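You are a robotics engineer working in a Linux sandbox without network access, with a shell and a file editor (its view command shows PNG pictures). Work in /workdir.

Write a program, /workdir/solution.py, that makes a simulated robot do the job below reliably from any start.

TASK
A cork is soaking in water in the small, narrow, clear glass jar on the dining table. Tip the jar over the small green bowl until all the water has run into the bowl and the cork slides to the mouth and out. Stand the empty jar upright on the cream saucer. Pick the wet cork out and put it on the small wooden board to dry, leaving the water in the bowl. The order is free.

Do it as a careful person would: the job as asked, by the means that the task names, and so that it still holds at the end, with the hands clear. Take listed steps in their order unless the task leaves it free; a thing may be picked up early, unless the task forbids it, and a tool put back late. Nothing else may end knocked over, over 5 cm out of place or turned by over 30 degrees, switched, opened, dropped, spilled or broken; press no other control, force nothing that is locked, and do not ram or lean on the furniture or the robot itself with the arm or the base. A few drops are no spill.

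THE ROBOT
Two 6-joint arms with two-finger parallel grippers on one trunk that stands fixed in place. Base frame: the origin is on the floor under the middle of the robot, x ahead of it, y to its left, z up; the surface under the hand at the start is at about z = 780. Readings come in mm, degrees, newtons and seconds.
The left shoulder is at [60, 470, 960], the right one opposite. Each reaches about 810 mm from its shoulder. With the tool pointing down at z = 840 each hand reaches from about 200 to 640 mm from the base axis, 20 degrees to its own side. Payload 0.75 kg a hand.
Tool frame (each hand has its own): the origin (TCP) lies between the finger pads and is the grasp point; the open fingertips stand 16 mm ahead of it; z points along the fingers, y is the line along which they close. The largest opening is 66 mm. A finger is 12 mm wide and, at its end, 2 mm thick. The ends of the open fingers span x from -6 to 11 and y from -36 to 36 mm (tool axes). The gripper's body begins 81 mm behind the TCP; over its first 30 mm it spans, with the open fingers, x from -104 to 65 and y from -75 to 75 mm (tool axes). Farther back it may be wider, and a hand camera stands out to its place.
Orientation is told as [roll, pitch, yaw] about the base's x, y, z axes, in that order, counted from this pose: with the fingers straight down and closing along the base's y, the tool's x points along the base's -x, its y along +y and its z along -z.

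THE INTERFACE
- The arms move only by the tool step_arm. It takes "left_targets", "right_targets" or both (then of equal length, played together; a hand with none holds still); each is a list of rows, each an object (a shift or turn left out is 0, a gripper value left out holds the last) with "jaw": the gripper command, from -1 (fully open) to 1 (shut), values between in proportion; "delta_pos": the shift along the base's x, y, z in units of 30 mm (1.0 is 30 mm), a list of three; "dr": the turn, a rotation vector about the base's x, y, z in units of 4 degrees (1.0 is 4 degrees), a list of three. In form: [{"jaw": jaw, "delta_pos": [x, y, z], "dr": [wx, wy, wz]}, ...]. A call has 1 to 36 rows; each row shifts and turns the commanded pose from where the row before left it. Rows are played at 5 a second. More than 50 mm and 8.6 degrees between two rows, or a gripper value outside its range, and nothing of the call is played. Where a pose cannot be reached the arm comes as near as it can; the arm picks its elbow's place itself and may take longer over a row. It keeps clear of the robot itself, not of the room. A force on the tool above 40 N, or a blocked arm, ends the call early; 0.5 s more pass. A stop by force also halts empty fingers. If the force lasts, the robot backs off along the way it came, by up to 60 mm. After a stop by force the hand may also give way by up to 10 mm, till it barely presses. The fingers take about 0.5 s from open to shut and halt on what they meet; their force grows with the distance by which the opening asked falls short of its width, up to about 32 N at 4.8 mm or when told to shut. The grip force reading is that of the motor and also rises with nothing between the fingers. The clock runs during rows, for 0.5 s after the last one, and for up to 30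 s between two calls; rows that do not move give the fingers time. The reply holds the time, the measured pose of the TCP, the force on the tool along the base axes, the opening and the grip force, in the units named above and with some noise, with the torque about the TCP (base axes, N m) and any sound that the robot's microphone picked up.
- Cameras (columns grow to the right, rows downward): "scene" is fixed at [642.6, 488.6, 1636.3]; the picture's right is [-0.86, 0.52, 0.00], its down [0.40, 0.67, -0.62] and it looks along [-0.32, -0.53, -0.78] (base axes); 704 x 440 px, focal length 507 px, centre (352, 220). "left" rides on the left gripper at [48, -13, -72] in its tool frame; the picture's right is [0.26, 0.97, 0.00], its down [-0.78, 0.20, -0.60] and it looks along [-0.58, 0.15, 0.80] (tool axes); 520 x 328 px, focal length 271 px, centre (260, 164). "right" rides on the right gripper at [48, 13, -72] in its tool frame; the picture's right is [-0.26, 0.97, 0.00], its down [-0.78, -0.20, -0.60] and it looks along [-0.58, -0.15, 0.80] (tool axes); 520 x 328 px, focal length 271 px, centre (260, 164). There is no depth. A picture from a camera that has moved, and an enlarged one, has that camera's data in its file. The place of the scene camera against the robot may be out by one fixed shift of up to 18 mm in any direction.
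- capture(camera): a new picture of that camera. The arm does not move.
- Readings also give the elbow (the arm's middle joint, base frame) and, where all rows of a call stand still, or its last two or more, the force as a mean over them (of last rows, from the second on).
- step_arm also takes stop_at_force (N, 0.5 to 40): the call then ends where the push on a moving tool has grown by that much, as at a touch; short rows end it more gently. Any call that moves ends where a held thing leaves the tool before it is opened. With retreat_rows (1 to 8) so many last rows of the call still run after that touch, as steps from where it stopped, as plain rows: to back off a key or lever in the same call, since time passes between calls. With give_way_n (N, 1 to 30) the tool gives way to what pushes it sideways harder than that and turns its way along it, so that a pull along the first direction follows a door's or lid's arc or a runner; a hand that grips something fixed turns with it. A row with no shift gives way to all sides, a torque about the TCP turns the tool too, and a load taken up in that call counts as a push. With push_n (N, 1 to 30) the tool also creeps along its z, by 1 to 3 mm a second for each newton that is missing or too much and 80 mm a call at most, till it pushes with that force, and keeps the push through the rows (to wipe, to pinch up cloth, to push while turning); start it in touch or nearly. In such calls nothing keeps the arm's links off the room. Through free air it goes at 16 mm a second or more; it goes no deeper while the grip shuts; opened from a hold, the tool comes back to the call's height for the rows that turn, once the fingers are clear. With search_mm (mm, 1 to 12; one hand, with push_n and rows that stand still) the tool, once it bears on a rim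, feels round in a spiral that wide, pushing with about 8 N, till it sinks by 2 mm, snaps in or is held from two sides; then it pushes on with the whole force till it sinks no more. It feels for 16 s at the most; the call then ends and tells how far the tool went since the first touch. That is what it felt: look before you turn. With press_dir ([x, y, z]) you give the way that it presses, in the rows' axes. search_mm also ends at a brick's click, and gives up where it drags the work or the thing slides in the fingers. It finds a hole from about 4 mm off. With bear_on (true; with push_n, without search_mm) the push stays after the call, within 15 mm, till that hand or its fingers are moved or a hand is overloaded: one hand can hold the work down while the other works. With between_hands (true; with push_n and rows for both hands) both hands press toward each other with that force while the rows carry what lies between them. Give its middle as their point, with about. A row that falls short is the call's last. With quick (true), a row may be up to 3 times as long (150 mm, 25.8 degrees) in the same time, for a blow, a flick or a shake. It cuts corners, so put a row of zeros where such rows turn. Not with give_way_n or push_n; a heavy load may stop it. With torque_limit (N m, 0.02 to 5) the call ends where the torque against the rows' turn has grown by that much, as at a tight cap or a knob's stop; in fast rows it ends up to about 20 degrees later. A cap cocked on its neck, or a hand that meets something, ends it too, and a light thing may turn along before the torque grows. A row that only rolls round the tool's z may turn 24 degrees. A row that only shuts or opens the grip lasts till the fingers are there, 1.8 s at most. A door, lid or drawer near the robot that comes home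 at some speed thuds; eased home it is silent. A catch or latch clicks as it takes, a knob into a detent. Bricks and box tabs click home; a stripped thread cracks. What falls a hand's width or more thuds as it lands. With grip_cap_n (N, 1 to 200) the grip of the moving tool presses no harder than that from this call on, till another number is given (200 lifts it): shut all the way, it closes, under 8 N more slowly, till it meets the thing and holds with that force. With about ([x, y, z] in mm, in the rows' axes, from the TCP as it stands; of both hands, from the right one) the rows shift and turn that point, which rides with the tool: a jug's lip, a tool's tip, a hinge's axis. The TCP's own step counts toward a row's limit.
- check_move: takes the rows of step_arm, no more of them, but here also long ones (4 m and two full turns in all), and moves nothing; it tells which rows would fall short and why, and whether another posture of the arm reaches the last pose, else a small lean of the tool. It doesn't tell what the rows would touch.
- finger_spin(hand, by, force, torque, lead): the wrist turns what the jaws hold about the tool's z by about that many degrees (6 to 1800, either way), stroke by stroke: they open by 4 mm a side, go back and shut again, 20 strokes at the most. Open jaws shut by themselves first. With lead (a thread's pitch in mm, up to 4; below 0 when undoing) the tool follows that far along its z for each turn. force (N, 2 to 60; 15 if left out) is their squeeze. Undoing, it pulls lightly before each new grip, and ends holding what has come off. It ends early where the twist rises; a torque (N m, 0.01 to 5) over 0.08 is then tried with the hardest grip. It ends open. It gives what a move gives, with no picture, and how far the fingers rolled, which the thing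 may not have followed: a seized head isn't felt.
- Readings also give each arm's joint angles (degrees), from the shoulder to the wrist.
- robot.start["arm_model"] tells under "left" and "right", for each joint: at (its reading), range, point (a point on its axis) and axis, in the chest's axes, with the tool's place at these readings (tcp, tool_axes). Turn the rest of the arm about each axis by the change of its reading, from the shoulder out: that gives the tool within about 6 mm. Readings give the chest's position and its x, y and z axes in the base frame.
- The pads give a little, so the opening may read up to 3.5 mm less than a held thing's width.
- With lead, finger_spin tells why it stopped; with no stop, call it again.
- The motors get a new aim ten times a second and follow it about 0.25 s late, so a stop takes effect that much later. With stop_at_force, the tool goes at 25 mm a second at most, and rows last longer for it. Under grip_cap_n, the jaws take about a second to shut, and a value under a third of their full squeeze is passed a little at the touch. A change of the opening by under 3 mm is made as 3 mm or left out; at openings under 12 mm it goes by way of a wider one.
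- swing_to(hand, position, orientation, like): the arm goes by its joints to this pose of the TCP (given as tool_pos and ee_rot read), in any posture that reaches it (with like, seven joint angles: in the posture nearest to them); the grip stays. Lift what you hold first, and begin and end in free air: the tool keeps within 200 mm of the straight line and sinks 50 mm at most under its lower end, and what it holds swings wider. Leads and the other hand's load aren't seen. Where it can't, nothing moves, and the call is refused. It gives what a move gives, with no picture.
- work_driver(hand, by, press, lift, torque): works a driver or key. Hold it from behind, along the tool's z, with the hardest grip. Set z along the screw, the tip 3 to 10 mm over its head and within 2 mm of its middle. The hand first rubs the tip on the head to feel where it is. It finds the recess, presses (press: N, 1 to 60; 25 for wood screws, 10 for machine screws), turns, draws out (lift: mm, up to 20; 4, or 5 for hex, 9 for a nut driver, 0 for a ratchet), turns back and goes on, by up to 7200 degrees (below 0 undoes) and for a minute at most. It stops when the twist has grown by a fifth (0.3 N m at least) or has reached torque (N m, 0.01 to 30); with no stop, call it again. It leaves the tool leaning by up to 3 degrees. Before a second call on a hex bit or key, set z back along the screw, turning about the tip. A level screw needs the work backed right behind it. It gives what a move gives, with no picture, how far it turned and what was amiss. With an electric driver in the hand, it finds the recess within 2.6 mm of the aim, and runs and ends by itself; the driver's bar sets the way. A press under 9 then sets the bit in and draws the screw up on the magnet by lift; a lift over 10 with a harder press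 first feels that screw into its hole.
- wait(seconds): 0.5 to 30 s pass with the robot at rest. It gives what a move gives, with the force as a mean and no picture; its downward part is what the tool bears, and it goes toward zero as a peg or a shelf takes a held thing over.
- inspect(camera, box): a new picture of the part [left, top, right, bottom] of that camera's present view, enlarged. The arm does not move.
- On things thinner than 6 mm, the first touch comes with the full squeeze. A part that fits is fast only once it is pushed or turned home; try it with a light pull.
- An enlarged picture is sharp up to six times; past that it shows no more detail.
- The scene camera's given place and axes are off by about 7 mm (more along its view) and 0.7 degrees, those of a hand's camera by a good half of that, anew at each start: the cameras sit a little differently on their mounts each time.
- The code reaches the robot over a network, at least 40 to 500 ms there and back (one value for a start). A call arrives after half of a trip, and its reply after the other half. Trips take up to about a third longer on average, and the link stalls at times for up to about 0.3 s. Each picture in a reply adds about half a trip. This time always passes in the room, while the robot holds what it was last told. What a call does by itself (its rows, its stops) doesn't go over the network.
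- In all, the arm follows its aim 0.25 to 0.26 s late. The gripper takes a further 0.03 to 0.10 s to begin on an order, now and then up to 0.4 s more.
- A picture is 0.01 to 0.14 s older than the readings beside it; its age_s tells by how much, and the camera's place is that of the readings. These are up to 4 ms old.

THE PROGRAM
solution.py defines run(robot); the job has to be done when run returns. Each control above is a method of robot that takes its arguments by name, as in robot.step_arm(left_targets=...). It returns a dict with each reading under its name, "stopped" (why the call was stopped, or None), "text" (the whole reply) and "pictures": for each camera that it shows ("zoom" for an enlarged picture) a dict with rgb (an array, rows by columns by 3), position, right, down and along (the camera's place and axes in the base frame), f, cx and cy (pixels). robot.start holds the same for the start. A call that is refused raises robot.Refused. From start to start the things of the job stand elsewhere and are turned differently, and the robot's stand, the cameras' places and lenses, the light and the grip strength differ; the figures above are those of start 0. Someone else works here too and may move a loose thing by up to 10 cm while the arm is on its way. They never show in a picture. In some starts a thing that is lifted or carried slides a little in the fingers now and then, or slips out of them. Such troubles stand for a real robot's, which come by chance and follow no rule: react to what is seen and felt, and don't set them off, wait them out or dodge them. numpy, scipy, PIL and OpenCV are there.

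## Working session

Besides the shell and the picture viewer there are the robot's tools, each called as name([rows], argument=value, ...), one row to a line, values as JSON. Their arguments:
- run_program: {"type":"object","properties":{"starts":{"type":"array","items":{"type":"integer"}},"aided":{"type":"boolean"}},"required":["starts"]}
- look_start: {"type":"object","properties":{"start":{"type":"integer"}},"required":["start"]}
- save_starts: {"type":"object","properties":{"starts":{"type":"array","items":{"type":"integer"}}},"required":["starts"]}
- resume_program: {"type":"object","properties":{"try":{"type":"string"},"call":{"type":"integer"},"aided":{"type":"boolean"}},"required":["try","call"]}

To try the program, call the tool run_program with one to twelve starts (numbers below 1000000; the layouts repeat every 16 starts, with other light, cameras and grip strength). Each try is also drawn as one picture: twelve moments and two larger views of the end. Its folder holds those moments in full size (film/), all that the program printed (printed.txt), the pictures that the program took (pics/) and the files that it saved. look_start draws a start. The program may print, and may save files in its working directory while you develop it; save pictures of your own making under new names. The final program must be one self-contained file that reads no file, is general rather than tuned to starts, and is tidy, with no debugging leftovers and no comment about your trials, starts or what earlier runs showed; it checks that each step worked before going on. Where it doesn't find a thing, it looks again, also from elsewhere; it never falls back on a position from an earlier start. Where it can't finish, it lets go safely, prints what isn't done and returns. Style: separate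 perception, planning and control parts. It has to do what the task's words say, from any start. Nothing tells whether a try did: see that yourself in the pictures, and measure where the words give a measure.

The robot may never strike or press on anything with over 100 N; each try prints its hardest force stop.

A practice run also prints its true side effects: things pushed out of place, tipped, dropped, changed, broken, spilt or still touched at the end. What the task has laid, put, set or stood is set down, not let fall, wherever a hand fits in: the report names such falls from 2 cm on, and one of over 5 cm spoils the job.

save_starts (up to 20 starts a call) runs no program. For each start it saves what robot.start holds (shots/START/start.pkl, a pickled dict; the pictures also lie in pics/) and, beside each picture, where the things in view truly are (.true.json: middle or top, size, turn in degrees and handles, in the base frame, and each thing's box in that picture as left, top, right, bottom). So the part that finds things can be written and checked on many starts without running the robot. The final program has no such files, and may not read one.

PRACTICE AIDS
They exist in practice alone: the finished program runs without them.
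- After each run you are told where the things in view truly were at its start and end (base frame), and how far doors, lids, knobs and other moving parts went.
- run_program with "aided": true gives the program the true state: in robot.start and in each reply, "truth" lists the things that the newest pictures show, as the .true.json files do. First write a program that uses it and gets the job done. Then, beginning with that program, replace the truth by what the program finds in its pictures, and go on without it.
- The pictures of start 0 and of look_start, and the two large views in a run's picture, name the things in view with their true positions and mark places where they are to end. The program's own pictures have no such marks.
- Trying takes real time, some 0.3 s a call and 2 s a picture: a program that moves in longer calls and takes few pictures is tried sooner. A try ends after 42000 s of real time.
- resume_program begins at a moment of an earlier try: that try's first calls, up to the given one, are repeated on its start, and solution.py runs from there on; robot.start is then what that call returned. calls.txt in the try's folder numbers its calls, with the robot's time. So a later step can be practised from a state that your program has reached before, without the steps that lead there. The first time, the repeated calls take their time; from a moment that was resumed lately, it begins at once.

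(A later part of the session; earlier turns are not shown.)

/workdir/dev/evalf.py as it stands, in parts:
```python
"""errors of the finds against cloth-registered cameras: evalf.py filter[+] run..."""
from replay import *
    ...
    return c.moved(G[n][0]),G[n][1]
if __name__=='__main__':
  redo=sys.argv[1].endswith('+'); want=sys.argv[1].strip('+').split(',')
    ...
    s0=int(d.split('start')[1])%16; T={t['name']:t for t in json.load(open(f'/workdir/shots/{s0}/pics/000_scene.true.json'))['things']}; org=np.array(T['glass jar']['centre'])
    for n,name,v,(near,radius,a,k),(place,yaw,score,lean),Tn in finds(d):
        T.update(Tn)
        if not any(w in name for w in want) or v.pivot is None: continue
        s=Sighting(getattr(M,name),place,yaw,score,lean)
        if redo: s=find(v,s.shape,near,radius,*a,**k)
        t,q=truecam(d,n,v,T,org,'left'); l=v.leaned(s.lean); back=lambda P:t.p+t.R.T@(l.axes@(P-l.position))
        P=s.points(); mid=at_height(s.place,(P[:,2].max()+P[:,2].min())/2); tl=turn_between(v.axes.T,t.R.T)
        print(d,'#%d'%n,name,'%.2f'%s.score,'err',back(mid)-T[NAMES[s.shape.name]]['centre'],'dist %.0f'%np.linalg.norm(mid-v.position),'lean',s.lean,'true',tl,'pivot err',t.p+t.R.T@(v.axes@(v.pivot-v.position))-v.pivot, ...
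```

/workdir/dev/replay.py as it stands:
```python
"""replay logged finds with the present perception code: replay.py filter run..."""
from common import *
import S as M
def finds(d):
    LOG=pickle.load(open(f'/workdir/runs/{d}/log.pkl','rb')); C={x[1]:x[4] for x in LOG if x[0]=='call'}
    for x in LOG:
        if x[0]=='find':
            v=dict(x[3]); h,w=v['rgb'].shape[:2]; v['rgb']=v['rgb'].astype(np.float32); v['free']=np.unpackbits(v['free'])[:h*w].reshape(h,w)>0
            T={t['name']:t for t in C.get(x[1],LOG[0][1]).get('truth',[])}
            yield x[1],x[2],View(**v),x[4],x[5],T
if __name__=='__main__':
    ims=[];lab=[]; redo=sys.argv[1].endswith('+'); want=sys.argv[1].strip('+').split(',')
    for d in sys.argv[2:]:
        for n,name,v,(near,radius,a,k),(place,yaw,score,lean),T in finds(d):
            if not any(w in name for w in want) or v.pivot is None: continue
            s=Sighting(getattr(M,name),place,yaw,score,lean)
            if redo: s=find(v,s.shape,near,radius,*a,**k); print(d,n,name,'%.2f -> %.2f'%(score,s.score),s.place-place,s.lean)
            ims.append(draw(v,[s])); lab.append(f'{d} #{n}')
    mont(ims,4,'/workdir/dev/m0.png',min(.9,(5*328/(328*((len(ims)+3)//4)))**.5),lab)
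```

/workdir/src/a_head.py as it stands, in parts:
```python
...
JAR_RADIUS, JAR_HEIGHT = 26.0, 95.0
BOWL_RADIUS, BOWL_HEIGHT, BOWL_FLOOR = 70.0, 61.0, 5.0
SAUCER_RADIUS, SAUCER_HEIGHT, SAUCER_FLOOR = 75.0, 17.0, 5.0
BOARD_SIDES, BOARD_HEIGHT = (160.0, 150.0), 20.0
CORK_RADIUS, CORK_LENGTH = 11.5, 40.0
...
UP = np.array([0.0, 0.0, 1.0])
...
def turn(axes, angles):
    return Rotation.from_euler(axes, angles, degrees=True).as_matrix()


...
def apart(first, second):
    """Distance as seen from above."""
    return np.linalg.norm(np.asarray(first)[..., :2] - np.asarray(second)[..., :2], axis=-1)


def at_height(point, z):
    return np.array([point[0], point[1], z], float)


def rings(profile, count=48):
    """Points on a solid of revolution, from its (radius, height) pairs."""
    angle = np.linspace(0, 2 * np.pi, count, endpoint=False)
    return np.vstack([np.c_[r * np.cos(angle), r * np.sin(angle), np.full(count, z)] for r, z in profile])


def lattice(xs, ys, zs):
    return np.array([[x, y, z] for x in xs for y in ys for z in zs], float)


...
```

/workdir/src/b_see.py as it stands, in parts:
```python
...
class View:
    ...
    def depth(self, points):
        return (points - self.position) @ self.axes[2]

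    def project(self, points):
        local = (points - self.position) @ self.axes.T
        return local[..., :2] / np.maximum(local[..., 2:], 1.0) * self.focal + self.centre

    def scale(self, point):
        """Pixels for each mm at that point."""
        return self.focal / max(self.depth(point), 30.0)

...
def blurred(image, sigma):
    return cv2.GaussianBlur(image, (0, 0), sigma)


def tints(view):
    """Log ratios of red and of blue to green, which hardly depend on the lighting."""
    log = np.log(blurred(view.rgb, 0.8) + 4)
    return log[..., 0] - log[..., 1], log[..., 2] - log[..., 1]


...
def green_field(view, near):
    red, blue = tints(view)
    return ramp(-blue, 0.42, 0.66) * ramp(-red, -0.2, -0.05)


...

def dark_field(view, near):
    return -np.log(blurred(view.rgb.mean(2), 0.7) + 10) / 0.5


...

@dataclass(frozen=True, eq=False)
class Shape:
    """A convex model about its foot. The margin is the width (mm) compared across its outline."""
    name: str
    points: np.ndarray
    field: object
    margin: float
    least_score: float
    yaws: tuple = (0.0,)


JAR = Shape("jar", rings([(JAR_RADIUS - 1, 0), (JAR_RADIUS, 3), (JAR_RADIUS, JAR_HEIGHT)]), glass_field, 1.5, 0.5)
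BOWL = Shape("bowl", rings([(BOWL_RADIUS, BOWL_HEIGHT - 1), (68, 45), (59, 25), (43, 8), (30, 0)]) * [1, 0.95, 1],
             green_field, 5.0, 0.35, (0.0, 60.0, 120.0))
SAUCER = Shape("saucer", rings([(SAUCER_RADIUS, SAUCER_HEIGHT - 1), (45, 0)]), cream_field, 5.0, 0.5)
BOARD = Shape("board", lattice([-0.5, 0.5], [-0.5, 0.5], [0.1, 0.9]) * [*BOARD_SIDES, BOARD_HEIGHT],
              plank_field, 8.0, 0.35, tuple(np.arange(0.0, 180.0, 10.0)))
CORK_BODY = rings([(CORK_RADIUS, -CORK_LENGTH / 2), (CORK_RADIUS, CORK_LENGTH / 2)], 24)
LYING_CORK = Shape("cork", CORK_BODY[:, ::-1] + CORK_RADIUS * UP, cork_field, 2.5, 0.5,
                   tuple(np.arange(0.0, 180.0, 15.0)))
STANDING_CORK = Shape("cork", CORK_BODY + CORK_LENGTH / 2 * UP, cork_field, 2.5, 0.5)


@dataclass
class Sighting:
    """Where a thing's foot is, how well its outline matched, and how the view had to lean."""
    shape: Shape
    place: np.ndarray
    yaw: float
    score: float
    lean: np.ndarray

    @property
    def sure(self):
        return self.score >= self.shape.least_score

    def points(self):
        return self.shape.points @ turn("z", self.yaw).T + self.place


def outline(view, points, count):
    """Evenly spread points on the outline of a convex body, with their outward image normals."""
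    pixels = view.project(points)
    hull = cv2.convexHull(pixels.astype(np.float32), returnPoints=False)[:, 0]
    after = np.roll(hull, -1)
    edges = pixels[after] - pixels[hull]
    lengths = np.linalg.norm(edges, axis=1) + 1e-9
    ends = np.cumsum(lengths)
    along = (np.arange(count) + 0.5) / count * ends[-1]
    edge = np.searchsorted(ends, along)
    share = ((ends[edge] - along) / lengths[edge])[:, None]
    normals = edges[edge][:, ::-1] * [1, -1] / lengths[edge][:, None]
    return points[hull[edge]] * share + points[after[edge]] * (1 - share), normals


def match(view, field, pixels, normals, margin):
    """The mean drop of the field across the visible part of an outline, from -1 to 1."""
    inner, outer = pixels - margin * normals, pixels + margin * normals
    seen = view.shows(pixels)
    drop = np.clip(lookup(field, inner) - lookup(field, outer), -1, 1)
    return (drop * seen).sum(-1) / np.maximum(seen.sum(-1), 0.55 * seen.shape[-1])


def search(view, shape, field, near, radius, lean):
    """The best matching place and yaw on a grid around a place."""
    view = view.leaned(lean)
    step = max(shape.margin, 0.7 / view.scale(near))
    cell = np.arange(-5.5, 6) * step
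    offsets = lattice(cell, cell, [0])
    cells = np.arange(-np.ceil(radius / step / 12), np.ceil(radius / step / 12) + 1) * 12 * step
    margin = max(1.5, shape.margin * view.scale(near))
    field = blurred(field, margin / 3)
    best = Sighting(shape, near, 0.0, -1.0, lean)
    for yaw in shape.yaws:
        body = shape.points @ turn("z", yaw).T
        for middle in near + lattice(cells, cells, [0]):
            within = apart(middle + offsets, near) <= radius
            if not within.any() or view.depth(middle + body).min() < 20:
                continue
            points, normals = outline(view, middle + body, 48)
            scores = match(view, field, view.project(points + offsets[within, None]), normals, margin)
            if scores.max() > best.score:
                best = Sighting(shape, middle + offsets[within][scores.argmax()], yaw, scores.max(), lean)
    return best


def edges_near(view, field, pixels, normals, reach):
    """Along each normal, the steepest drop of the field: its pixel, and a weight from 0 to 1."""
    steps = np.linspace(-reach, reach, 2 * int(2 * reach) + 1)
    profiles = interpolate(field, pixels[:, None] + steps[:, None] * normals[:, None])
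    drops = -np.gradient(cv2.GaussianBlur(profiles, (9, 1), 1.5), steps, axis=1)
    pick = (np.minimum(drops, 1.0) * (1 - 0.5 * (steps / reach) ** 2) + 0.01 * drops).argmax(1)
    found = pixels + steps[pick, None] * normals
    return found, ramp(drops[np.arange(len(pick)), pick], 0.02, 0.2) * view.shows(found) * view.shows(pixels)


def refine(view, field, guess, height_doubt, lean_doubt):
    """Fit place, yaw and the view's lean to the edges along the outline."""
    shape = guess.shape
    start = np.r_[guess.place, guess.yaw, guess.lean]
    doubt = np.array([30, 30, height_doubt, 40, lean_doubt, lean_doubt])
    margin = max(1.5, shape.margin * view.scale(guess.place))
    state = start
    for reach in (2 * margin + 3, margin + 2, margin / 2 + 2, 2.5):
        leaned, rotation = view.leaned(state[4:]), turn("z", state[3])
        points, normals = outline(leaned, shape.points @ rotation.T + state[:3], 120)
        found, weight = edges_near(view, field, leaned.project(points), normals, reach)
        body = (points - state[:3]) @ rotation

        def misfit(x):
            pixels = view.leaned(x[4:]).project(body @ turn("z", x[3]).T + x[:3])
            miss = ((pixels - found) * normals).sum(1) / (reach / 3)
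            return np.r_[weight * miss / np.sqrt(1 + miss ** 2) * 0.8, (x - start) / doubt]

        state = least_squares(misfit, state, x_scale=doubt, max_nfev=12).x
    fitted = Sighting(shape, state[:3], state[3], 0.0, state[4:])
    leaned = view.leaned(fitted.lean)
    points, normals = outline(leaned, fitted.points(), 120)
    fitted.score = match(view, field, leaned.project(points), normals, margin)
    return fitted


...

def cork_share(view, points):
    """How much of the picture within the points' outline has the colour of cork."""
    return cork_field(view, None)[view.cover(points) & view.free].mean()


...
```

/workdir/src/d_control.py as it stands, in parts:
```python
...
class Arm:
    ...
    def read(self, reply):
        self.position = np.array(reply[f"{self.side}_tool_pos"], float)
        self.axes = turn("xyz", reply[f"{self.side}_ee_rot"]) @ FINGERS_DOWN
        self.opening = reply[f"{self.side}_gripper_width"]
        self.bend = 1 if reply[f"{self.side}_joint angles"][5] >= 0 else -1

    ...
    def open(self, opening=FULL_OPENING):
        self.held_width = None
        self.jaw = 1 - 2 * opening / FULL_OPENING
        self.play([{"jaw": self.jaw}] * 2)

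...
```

View /workdir/runs/004_start8/film.png

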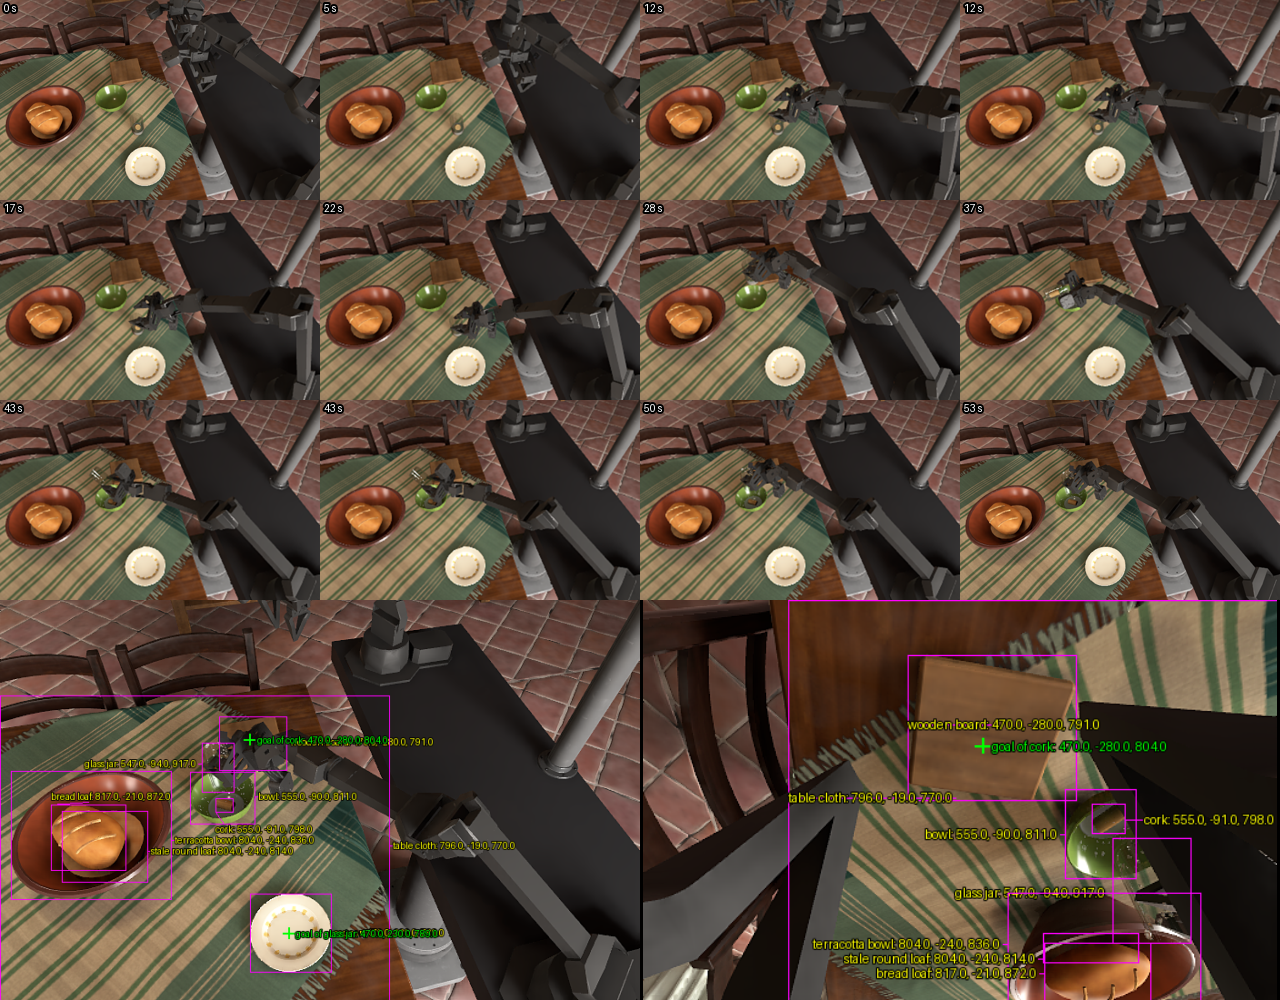

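```bash
cd /workdir && cp -r src dev/src_004 && python - <<'E'
import re
p='src/b_see.py'; s=open(p).read()
a=s.index('@dataclass(frozen=True, eq=False)'); b=s.index('def outline(')
s=s[:a]+'''@dataclass(frozen=True, eq=False)
class Shape:
    """Convex bodies about a thing's foot, one for each way it may look.

    The margin is the width compared across the outline. The doubts tell how far a fit may
    change the thing's height and the view's lean.
    """
    name: str
    bodies: tuple
    field: object
    margin: float
    least_score: float
    yaws: tuple = (0.0,)
    height_doubt: float = 8.0
    lean_doubt: float = 2.5


JAR_BODY = rings([(JAR_RADIUS - 1, 0), (JAR_RADIUS, 3), (JAR_RADIUS, JAR_HEIGHT)])
BOWL_BODY = rings([(BOWL_RADIUS, BOWL_HEIGHT - 1), (68, 45), (59, 25), (43, 8), (30, 0)]) * [1.02, 0.97, 1]
SAUCER_BODY = rings([(SAUCER_RADIUS, SAUCER_HEIGHT - 1), (45, 0)])
BOARD_BODY = lattice([-0.5, 0.5], [-0.5, 0.5], [0.1, 0.9]) * [*BOARD_SIDES, BOARD_HEIGHT]
STANDING_CORK = rings([(CORK_RADIUS - 0.7, 0), (CORK_RADIUS - 0.7, CORK_LENGTH - 1)], 24)
CORK_TOP = STANDING_CORK[24:]
LYING_CORK = (STANDING_CORK - CORK_LENGTH / 2 * UP)[:, ::-1] + CORK_RADIUS * UP

JAR = Shape("jar", (JAR_BODY,), glass_field, 1.5, 0.5)
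BOWL = Shape("bowl", (BOWL_BODY,), green_field, 5.0, 0.35, (0, 60, 120), lean_doubt=0.2)
SAUCER = Shape("saucer", (SAUCER_BODY,), cream_field, 5.0, 0.5)
BOARD = Shape("board", (BOARD_BODY,), plank_field, 8.0, 0.35, tuple(range(0, 180, 10)))
CORK_IN_BOWL = Shape("cork", (LYING_CORK, STANDING_CORK, CORK_TOP), cork_field, 2.5, 0.5,
                     tuple(range(0, 180, 15)), height_doubt=0.3, lean_doubt=0.05)
CORK_ON_BOARD = replace(CORK_IN_BOWL, field=cream_field)
CORK_ON_CLOTH = replace(CORK_IN_BOWL, field=warm_field)


@dataclass
class Sighting:
    """Where a thing's foot is, how well its outline matched, and how the view had to lean."""
    shape: Shape
    body: np.ndarray
    place: np.ndarray
    yaw: float = 0.0
    score: float = -1.0
    lean: tuple = (0.0, 0.0)

    @property
    def sure(self):
        return self.score >= self.shape.least_score

    def points(self):
        return self.body @ turn("z", self.yaw).T + self.place


'''+s[b:]
a=s.index('def search('); b=s.index('def edges_near(')
s=s[:a]+'''def search(view, field, shape, body, near, radius):
    """The best matching place and yaw on a grid around a place."""
    step = max(shape.margin, 0.7 / view.scale(near))
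    cell = np.arange(-5.5, 6) * step
    offsets = lattice(cell, cell, [0])
    cells = np.arange(-np.ceil(radius / step / 12), np.ceil(radius / step / 12) + 1) * 12 * step
    margin = max(1.5, shape.margin * view.scale(near))
    field = blurred(field, margin / 3)
    best = Sighting(shape, body, near)
    for yaw in shape.yaws if np.ptp(body[:, 0]) > np.ptp(body[:, 1]) + 1 else (0.0,):
        turned = body @ turn("z", yaw).T
        for middle in near + lattice(cells, cells, [0]):
            within = apart(middle + offsets, near) <= radius
            if not within.any() or view.depth(middle + turned).min() < 20:
                continue
            points, normals = outline(view, middle + turned, 48)
            scores = match(view, field, view.project(points + offsets[within, None]), normals, margin)
            if scores.max() > best.score:
                best = Sighting(shape, body, middle + offsets[within][scores.argmax()], yaw, scores.max())
    return best


'''+s[b:]
a=s.index('def refine('); b=s.index('def cork_share(')
s=s[:a]+'''def refine(view, field, guess):
    """Fit place, yaw and the view's lean to the edges along the outline."""
    shape = guess.shape
    start = np.r_[guess.place, guess.yaw, guess.lean]
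    doubt = np.array([30, 30, 0.3 if view.pivot is None else shape.height_doubt, 40, *[shape.lean_doubt] * 2])
    margin = max(1.5, shape.margin * view.scale(guess.place))
    state = start
    for reach in (2 * margin + 3, margin + 2, margin / 2 + 2, 2.5):
        leaned, rotation = view.leaned(state[4:]), turn("z", state[3])
        points, normals = outline(leaned, guess.body @ rotation.T + state[:3], 120)
        found, weight = edges_near(view, field, leaned.project(points), normals, reach)
        body = (points - state[:3]) @ rotation

        def misfit(x):
            pixels = view.leaned(x[4:]).project(body @ turn("z", x[3]).T + x[:3])
            miss = ((pixels - found) * normals).sum(1) / (reach / 3)
            return np.r_[weight * miss / np.sqrt(1 + miss ** 2) * 0.8, (x - start) / doubt]

        state = least_squares(misfit, state, x_scale=doubt, max_nfev=12).x
    fitted = replace(guess, place=state[:3], yaw=state[3], lean=state[4:])
    leaned = view.leaned(fitted.lean)
    points, normals = outline(leaned, fitted.points(), 120)
    return replace(fitted, score=match(view, field, leaned.project(points), normals, margin))


def find(view, shape, near, radius):
    """The best sighting of the shape within the radius, whatever its score."""
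    if shape is JAR:
        view = replace(view, free=view.free & (tints(view)[0] < 0.4) & (green_field(view, near) < 0.5))
    field = shape.field(view, near).astype(np.float32)
    guesses = [search(view, field, shape, body, near, radius) for body in shape.bodies]
    return max((refine(view, field, guess) if guess.score > 0 else guess for guess in guesses),
               key=lambda seen: seen.score)


'''+s[b:]
s=s.replace('''def dark_field(view, near):''','''def warm_field(view, near):
    red, blue = tints(view)
    return (red - blue) / 0.25


def dark_field(view, near):''')
open(p,'w').write(s)
E
cd dev && python - <<'E'
s=open('replay.py').read()
s=s.replace("s=Sighting(getattr(M,name),place,yaw,score,lean)","s=sight(name,place,yaw,score,lean,*rest)").replace("(place,yaw,score,lean),T in","(place,yaw,score,lean,*rest),T in").replace("s=find(v,s.shape,near,radius,*a,**k);","s=find(v,s.shape,fixz(s,near),radius);")
s=s.replace("if __name__","""def sight(name,place,yaw,score,lean,body=0):
    sh=CORK_IN_BOWL if name=='LYING_CORK' else getattr(M,name); return Sighting(sh,sh.bodies[body],place,yaw,score,lean)
def fixz(s,near):
    if s.shape is CORK_IN_BOWL and near[2]<798: return at_height(near,786)
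    if s.shape is CORK_IN_BOWL: s.shape=CORK_ON_BOARD
    return near
if __name__""").replace("s=find(v,s.shape,fixz(s,near),radius);","near=fixz(s,near); s=find(v,s.shape,near,radius);")
open('replay.py','w').write(s)
s=open('evalf.py').read()
s=s.replace("s=Sighting(getattr(M,name),place,yaw,score,lean)","s=sight(name,place,yaw,score,lean,*rest)").replace("(place,yaw,score,lean),Tn in","(place,yaw,score,lean,*rest),Tn in").replace("s=find(v,s.shape,near,radius,*a,**k)","near=fixz(s,near); s=find(v,s.shape,near,radius)")
s=s.replace("(P[:,2].max()+P[:,2].min())/2)","(P[:,2].max()+s.place[2])/2)").replace("'lean',s.lean","'body',[i for i,b in enumerate(s.shape.bodies) if b is s.body][0],'lean',np.array(s.lean)")
open('evalf.py','w').write(s)
E
python evalf.py CORK,JAR,BOWL,SAUCER,BOARD+ 004_start1 004_start13 004_start8 | sort -k3,3 -s | cut -c1-200; python replay.py CORK+ 004_start1 004_start13 >/dev/null
```

```text
004_start1 #98 BOARD 0.53 err [  1.5  -3.4 -14.4] dist 305 body 0 lean [ 0.2 -0.4] true [-7.3 -0.6 -0.9] pivot err [  3.4  15.1 -18.3] q 0.86
004_start1 #100 BOARD 0.41 err [ 6.2 -6.6 -8.1] dist 217 body 0 lean [-0.5  0.2] true [-9.7 11.8 -4.9] pivot err [ 42.3  11.2 -18.1] q 0.82
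004_start13 #62 BOARD 0.79 err [ 1.2 -1.3 -4. ] dist 314 body 0 lean [-0.5 -0.3] true [-0.4  0.3  1.7] pivot err [ 4.3  0.6 -2.1] q 0.91
004_start13 #64 BOARD 0.65 err [ 1.1 -0.6 -2.8] dist 221 body 0 lean [-0.1 -0.3] true [-0.4  0.4  1.7] pivot err [ 3.9  0.5 -2.1] q 0.96
004_start1 #15 BOWL 0.57 err [-26.   20.9  83.3] dist 283 body 0 lean [ 0. -0.] true [31.3 11.6 -5.5] pivot err [  8.8 -94.5  49.1] q 0.61
004_start1 #17 BOWL 0.65 err [  -8.7    4.3 -155.2] dist 207 body 0 lean [0. 0.] true [-22.5   0.5   2.6] pivot err [ -11.8   45.8 -169. ] q -0.04
004_start1 #41 BOWL 0.70 err [ 1.7 -0.9 -1.2] dist 255 body 0 lean [0. 0.] true [-1.5 -1.3  1.1] pivot err [ 1.6  1.4 -3.7] q 0.99
004_start1 #44 BOWL 0.47 err [ 1.5 -1.6  3.2] dist 161 body 0 lean [-0. -0.] true [-1.4 -1.4  1.4] pivot err [ 1.3  2.2 -4.1] q 0.99
004_start1 #59 BOWL 0.78 err [ 1.9  0.3 -3.5] dist 275 body 0 lean [ 0. -0.] true [-1.5 -1.3  1.1] pivot err [ 2.   1.8 -3.6] q 0.99
004_start1 #62 BOWL 0.53 err [ 1.  -0.4 -0.4] dist 174 body 0 lean [ 0. -0.] true [-1.5 -1.3  1.3] pivot err [ 1.5  1.9 -4.3] q 0.99
004_start1 #79 BOWL 0.81 err [ 0.4 -0.6 -2.4] dist 263 body 0 lean [0. 0.] true [-1.5 -1.3  0.9] pivot err [ 1.5  1.7 -4. ] q 0.99
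004_start1 #82 BOWL 0.52 err [-1.  -2.9  0.9] dist 169 body 0 lean [-0. -0.] true [-1.5 -1.3  1.2] pivot err [ 1.7  2.1 -4.2] q 0.99
004_start13 #16 BOWL 0.57 err [-2.  -5.   1.6] dist 299 body 0 lean [-0.  0.] true [-0.   3.8  2.6] pivot err [ 8.3  4.8 -1.8] q 0.96
004_start13 #18 BOWL 0.64 err [ 3.   2.2 -2. ] dist 224 body 0 lean [ 0. -0.] true [-0.6  2.1  2.4] pivot err [ 8.  11.8 -8. ] q 0.94
004_start13 #44 BOWL 0.78 err [ 1.3 -0.4 -1.9] dist 279 body 0 lean [0.  0.1] true [-0.4 -0.2  1.7] pivot err [ 0.9  0.3 -3.2] q 0.98
004_start13 #47 BOWL 0.49 err [-4.3 -3.4  2.9] dist 140 body 0 lean [0. 0.] true [-0.4 -0.3  1.7] pivot err [ 0.5 -0.5 -3.8] q 0.99
004_start8 #16 BOWL 0.65 err [ 0.6 -1.5 -4.3] dist 300 body 0 lean [-0. -0.] true [ 0.4 -1.  -1.7] pivot err [ 3.9  0.  -5.5] q 0.99
004_start8 #18 BOWL 0.75 err [ 0.6 -1.  -1.5] dist 231 body 0 lean [-0. -0.] true [ 0.8 -0.9 -1.6] pivot err [ 3.7  0.1 -4.9] q 0.98
004_start1 #3 JAR 0.81 err [-0.7  0.6  3.4] dist 253 body 0 lean [-0.  -1.3] true [ 0.9 -2.3 -1.8] pivot err [ -4.1 -11.5  -0.8] q 0.89
004_start1 #5 JAR 0.85 err [-0.1 -0.8  1.1] dist 195 body 0 lean [0.1 0.4] true [ 0.7 -1.6 -2.5] pivot err [ -5.8 -13.8  -1.6] q 0.96
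004_start1 #7 JAR 0.86 err [-1.9 -1.2  1.5] dist 144 body 0 lean [ 0.2 -1.2] true [ 0.5 -1.2 -2.9] pivot err [ -7.1 -15.   -2.5] q 0.97
004_start1 #37 JAR 0.60 err [-1.6  1.1  2.8] dist 223 body 0 lean [ 1.1 -0.3] true [ 0.8 -1.7 -2.6] pivot err [ -0.4 -11.    1.2] q 0.99
004_start13 #3 JAR 0.71 err [ 2.4 -0.7 -5.3] dist 282 body 0 lean [-1.6  0.1] true [-0.8  2.2  3.3] pivot err [ 2.9 10.1 -4.2] q 0.97
004_start13 #5 JAR 0.87 err [ 0.2 -2.4 -6.3] dist 213 body 0 lean [-1.  -0.7] true [-1.1  2.1  3.3] pivot err [ 5.5 11.9 -4.5] q 0.98
004_start13 #7 JAR 0.70 err [ 1.3 -4.5 -7.4] dist 164 body 0 lean [-0.7 -1.4] true [-1.2  1.5  3.7] pivot err [ 5.6 11.6 -3.5] q 0.98
004_start13 #40 JAR 0.60 err [-1.3  0.4  2.7] dist 232 body 0 lean [-0.4  1.8] true [-1.3  1.4  3.7] pivot err [ 2.6 14.1 -2.9] q 0.99
004_start8 #3 JAR 0.76 err [ 0.1  0.8 -1.5] dist 282 body 0 lean [ 0.4 -1.1] true [ 1.  -0.8 -1.5] pivot err [ 3.  -0.4 -3.8] q 0.96
004_start8 #5 JAR 0.94 err [ 0.   0.  -0.1] dist 201 body 0 lean [ 0.  -0.6] true [ 1.2 -0.8 -1.3] pivot err [ 0.7 -0.6 -4.7] q 0.96
004_start8 #7 JAR 0.85 err [-3.6 -2.9  0.9] dist 166 body 0 lean [ 0.8 -0.4] true [ 1.2 -0.8 -1.2] pivot err [-2.1 -2.7 -5.2] q 0.96
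004_start1 #42 LYING_CORK 0.76 err [ 1.3  0.1 -3.7] dist 258 body 2 lean [-0.  0.] true [-1.5 -1.3  1.1] pivot err [ 1.6  1.5 -3.8] q 0.99
004_start1 #44 LYING_CORK 0.75 err [ 2.5  0.6 -3.5] dist 167 body 2 lean [-0.  0.] true [-1.4 -1.4  1.4] pivot err [ 1.3  2.2 -4.1] q 0.99
004_start1 #47 LYING_CORK 0.74 err [ 7.7 26.2 14. ] dist 119 body 2 lean [ 0. -0.] true [-0.5 -1.8  1.4] pivot err [ 2.3  0.3 -4.6] q 0.97
004_start1 #60 LYING_CORK 0.72 err [ 2.  -0.1 -3.5] dist 275 body 2 lean [-0.  0.] true [-1.5 -1.3  1.1] pivot err [ 1.9  1.7 -3.6] q 0.99
004_start1 #62 LYING_CORK 0.63 err [ 2.6  0.2 -3.4] dist 176 body 1 lean [-0. -0.] true [-1.5 -1.3  1.3] pivot err [ 1.5  1.9 -4.3] q 0.99
004_start1 #65 LYING_CORK 0.54 err [19.4  6.9 30.8] dist 129 body 2 lean [-0. -0.] true [-0.1 -1.3 -6.6] pivot err [-15.3   8.8  13.8] q 0.23
004_start1 #80 LYING_CORK 0.74 err [ 0.4  0.7 -4.2] dist 267 body 2 lean [-0.  0.] true [-1.5 -1.3  0.9] pivot err [ 1.6  1.7 -4. ] q 0.99
004_start1 #82 LYING_CORK 0.67 err [ 1.8  0.5 -3.3] dist 175 body 1 lean [ 0. -0.] true [-1.5 -1.3  1.2] pivot err [ 1.7  2.1 -4.2] q 0.99
004_start1 #85 LYING_CORK 0.72 err [23.8  9.9 10.8] dist 117 body 2 lean [-0.  0.] true [15.  -7.8 -8.7] pivot err [17.6  2.7  8.6] q 0.89
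004_start1 #113 LYING_CORK 0.99 err [ 1.8 -0.2 -0.7] dist 193 body 1 lean [-0. -0.] true [-1.5 -0.4  1.7] pivot err [ 4.5 -1.2 -3.1] q 0.87
004_start13 #45 LYING_CORK 0.74 err [ 1.8  0.8 -2.1] dist 296 body 0 lean [ 0. -0.] true [-0.4 -0.2  1.7] pivot err [ 1.   0.4 -3. ] q 0.98
004_start13 #47 LYING_CORK 0.79 err [ 1.8 -0.6 -2.6] dist 164 body 0 lean [ 0. -0.] true [-0.4 -0.3  1.7] pivot err [ 0.5 -0.5 -3.8] q 0.99
004_start13 #50 LYING_CORK 0.71 err [-120.1   61.3   28. ] dist 109 body 0 lean [ 0. -0.] true [  9.8  -7.9 -18.1] pivot err [-124.7   53.6   28. ] q 0.26
004_start13 #78 LYING_CORK 0.73 err [ 2.6  0.8 -3.3] dist 211 body 0 lean [-0.  0.] true [-0.3  0.1  1.8] pivot err [ 3.1  0.1 -2.8] q 1.00
004_start1 #26 SAUCER 0.96 err [-1.7  0.8  1.7] dist 312 body 0 lean [ 1.2 -1.3] true [ 1.1 -1.9 -2.1] pivot err [ -0.9 -10.1   1.8] q 0.96
004_start1 #28 SAUCER 0.94 err [-1.7  0.8 -1.2] dist 215 body 0 lean [ 1.4 -0.4] true [ 0.4 -0.8 -3.2] pivot err [ -1.  -12.3  -1.9] q 0.99
004_start13 #27 SAUCER 0.93 err [-1.5  1.8  0.5] dist 324 body 0 lean [0.8 0.7] true [-1.5  1.9  3.3] pivot err [ 1.1 13.3 -3.7] q 0.98
004_start13 #29 SAUCER 0.96 err [-2.2 -5.5 -1.3] dist 232 body 0 lean [0.4 0.3] true [-2.6  3.3  0.4] pivot err [ 8.8 10.7 -3.9] q 0.96
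```

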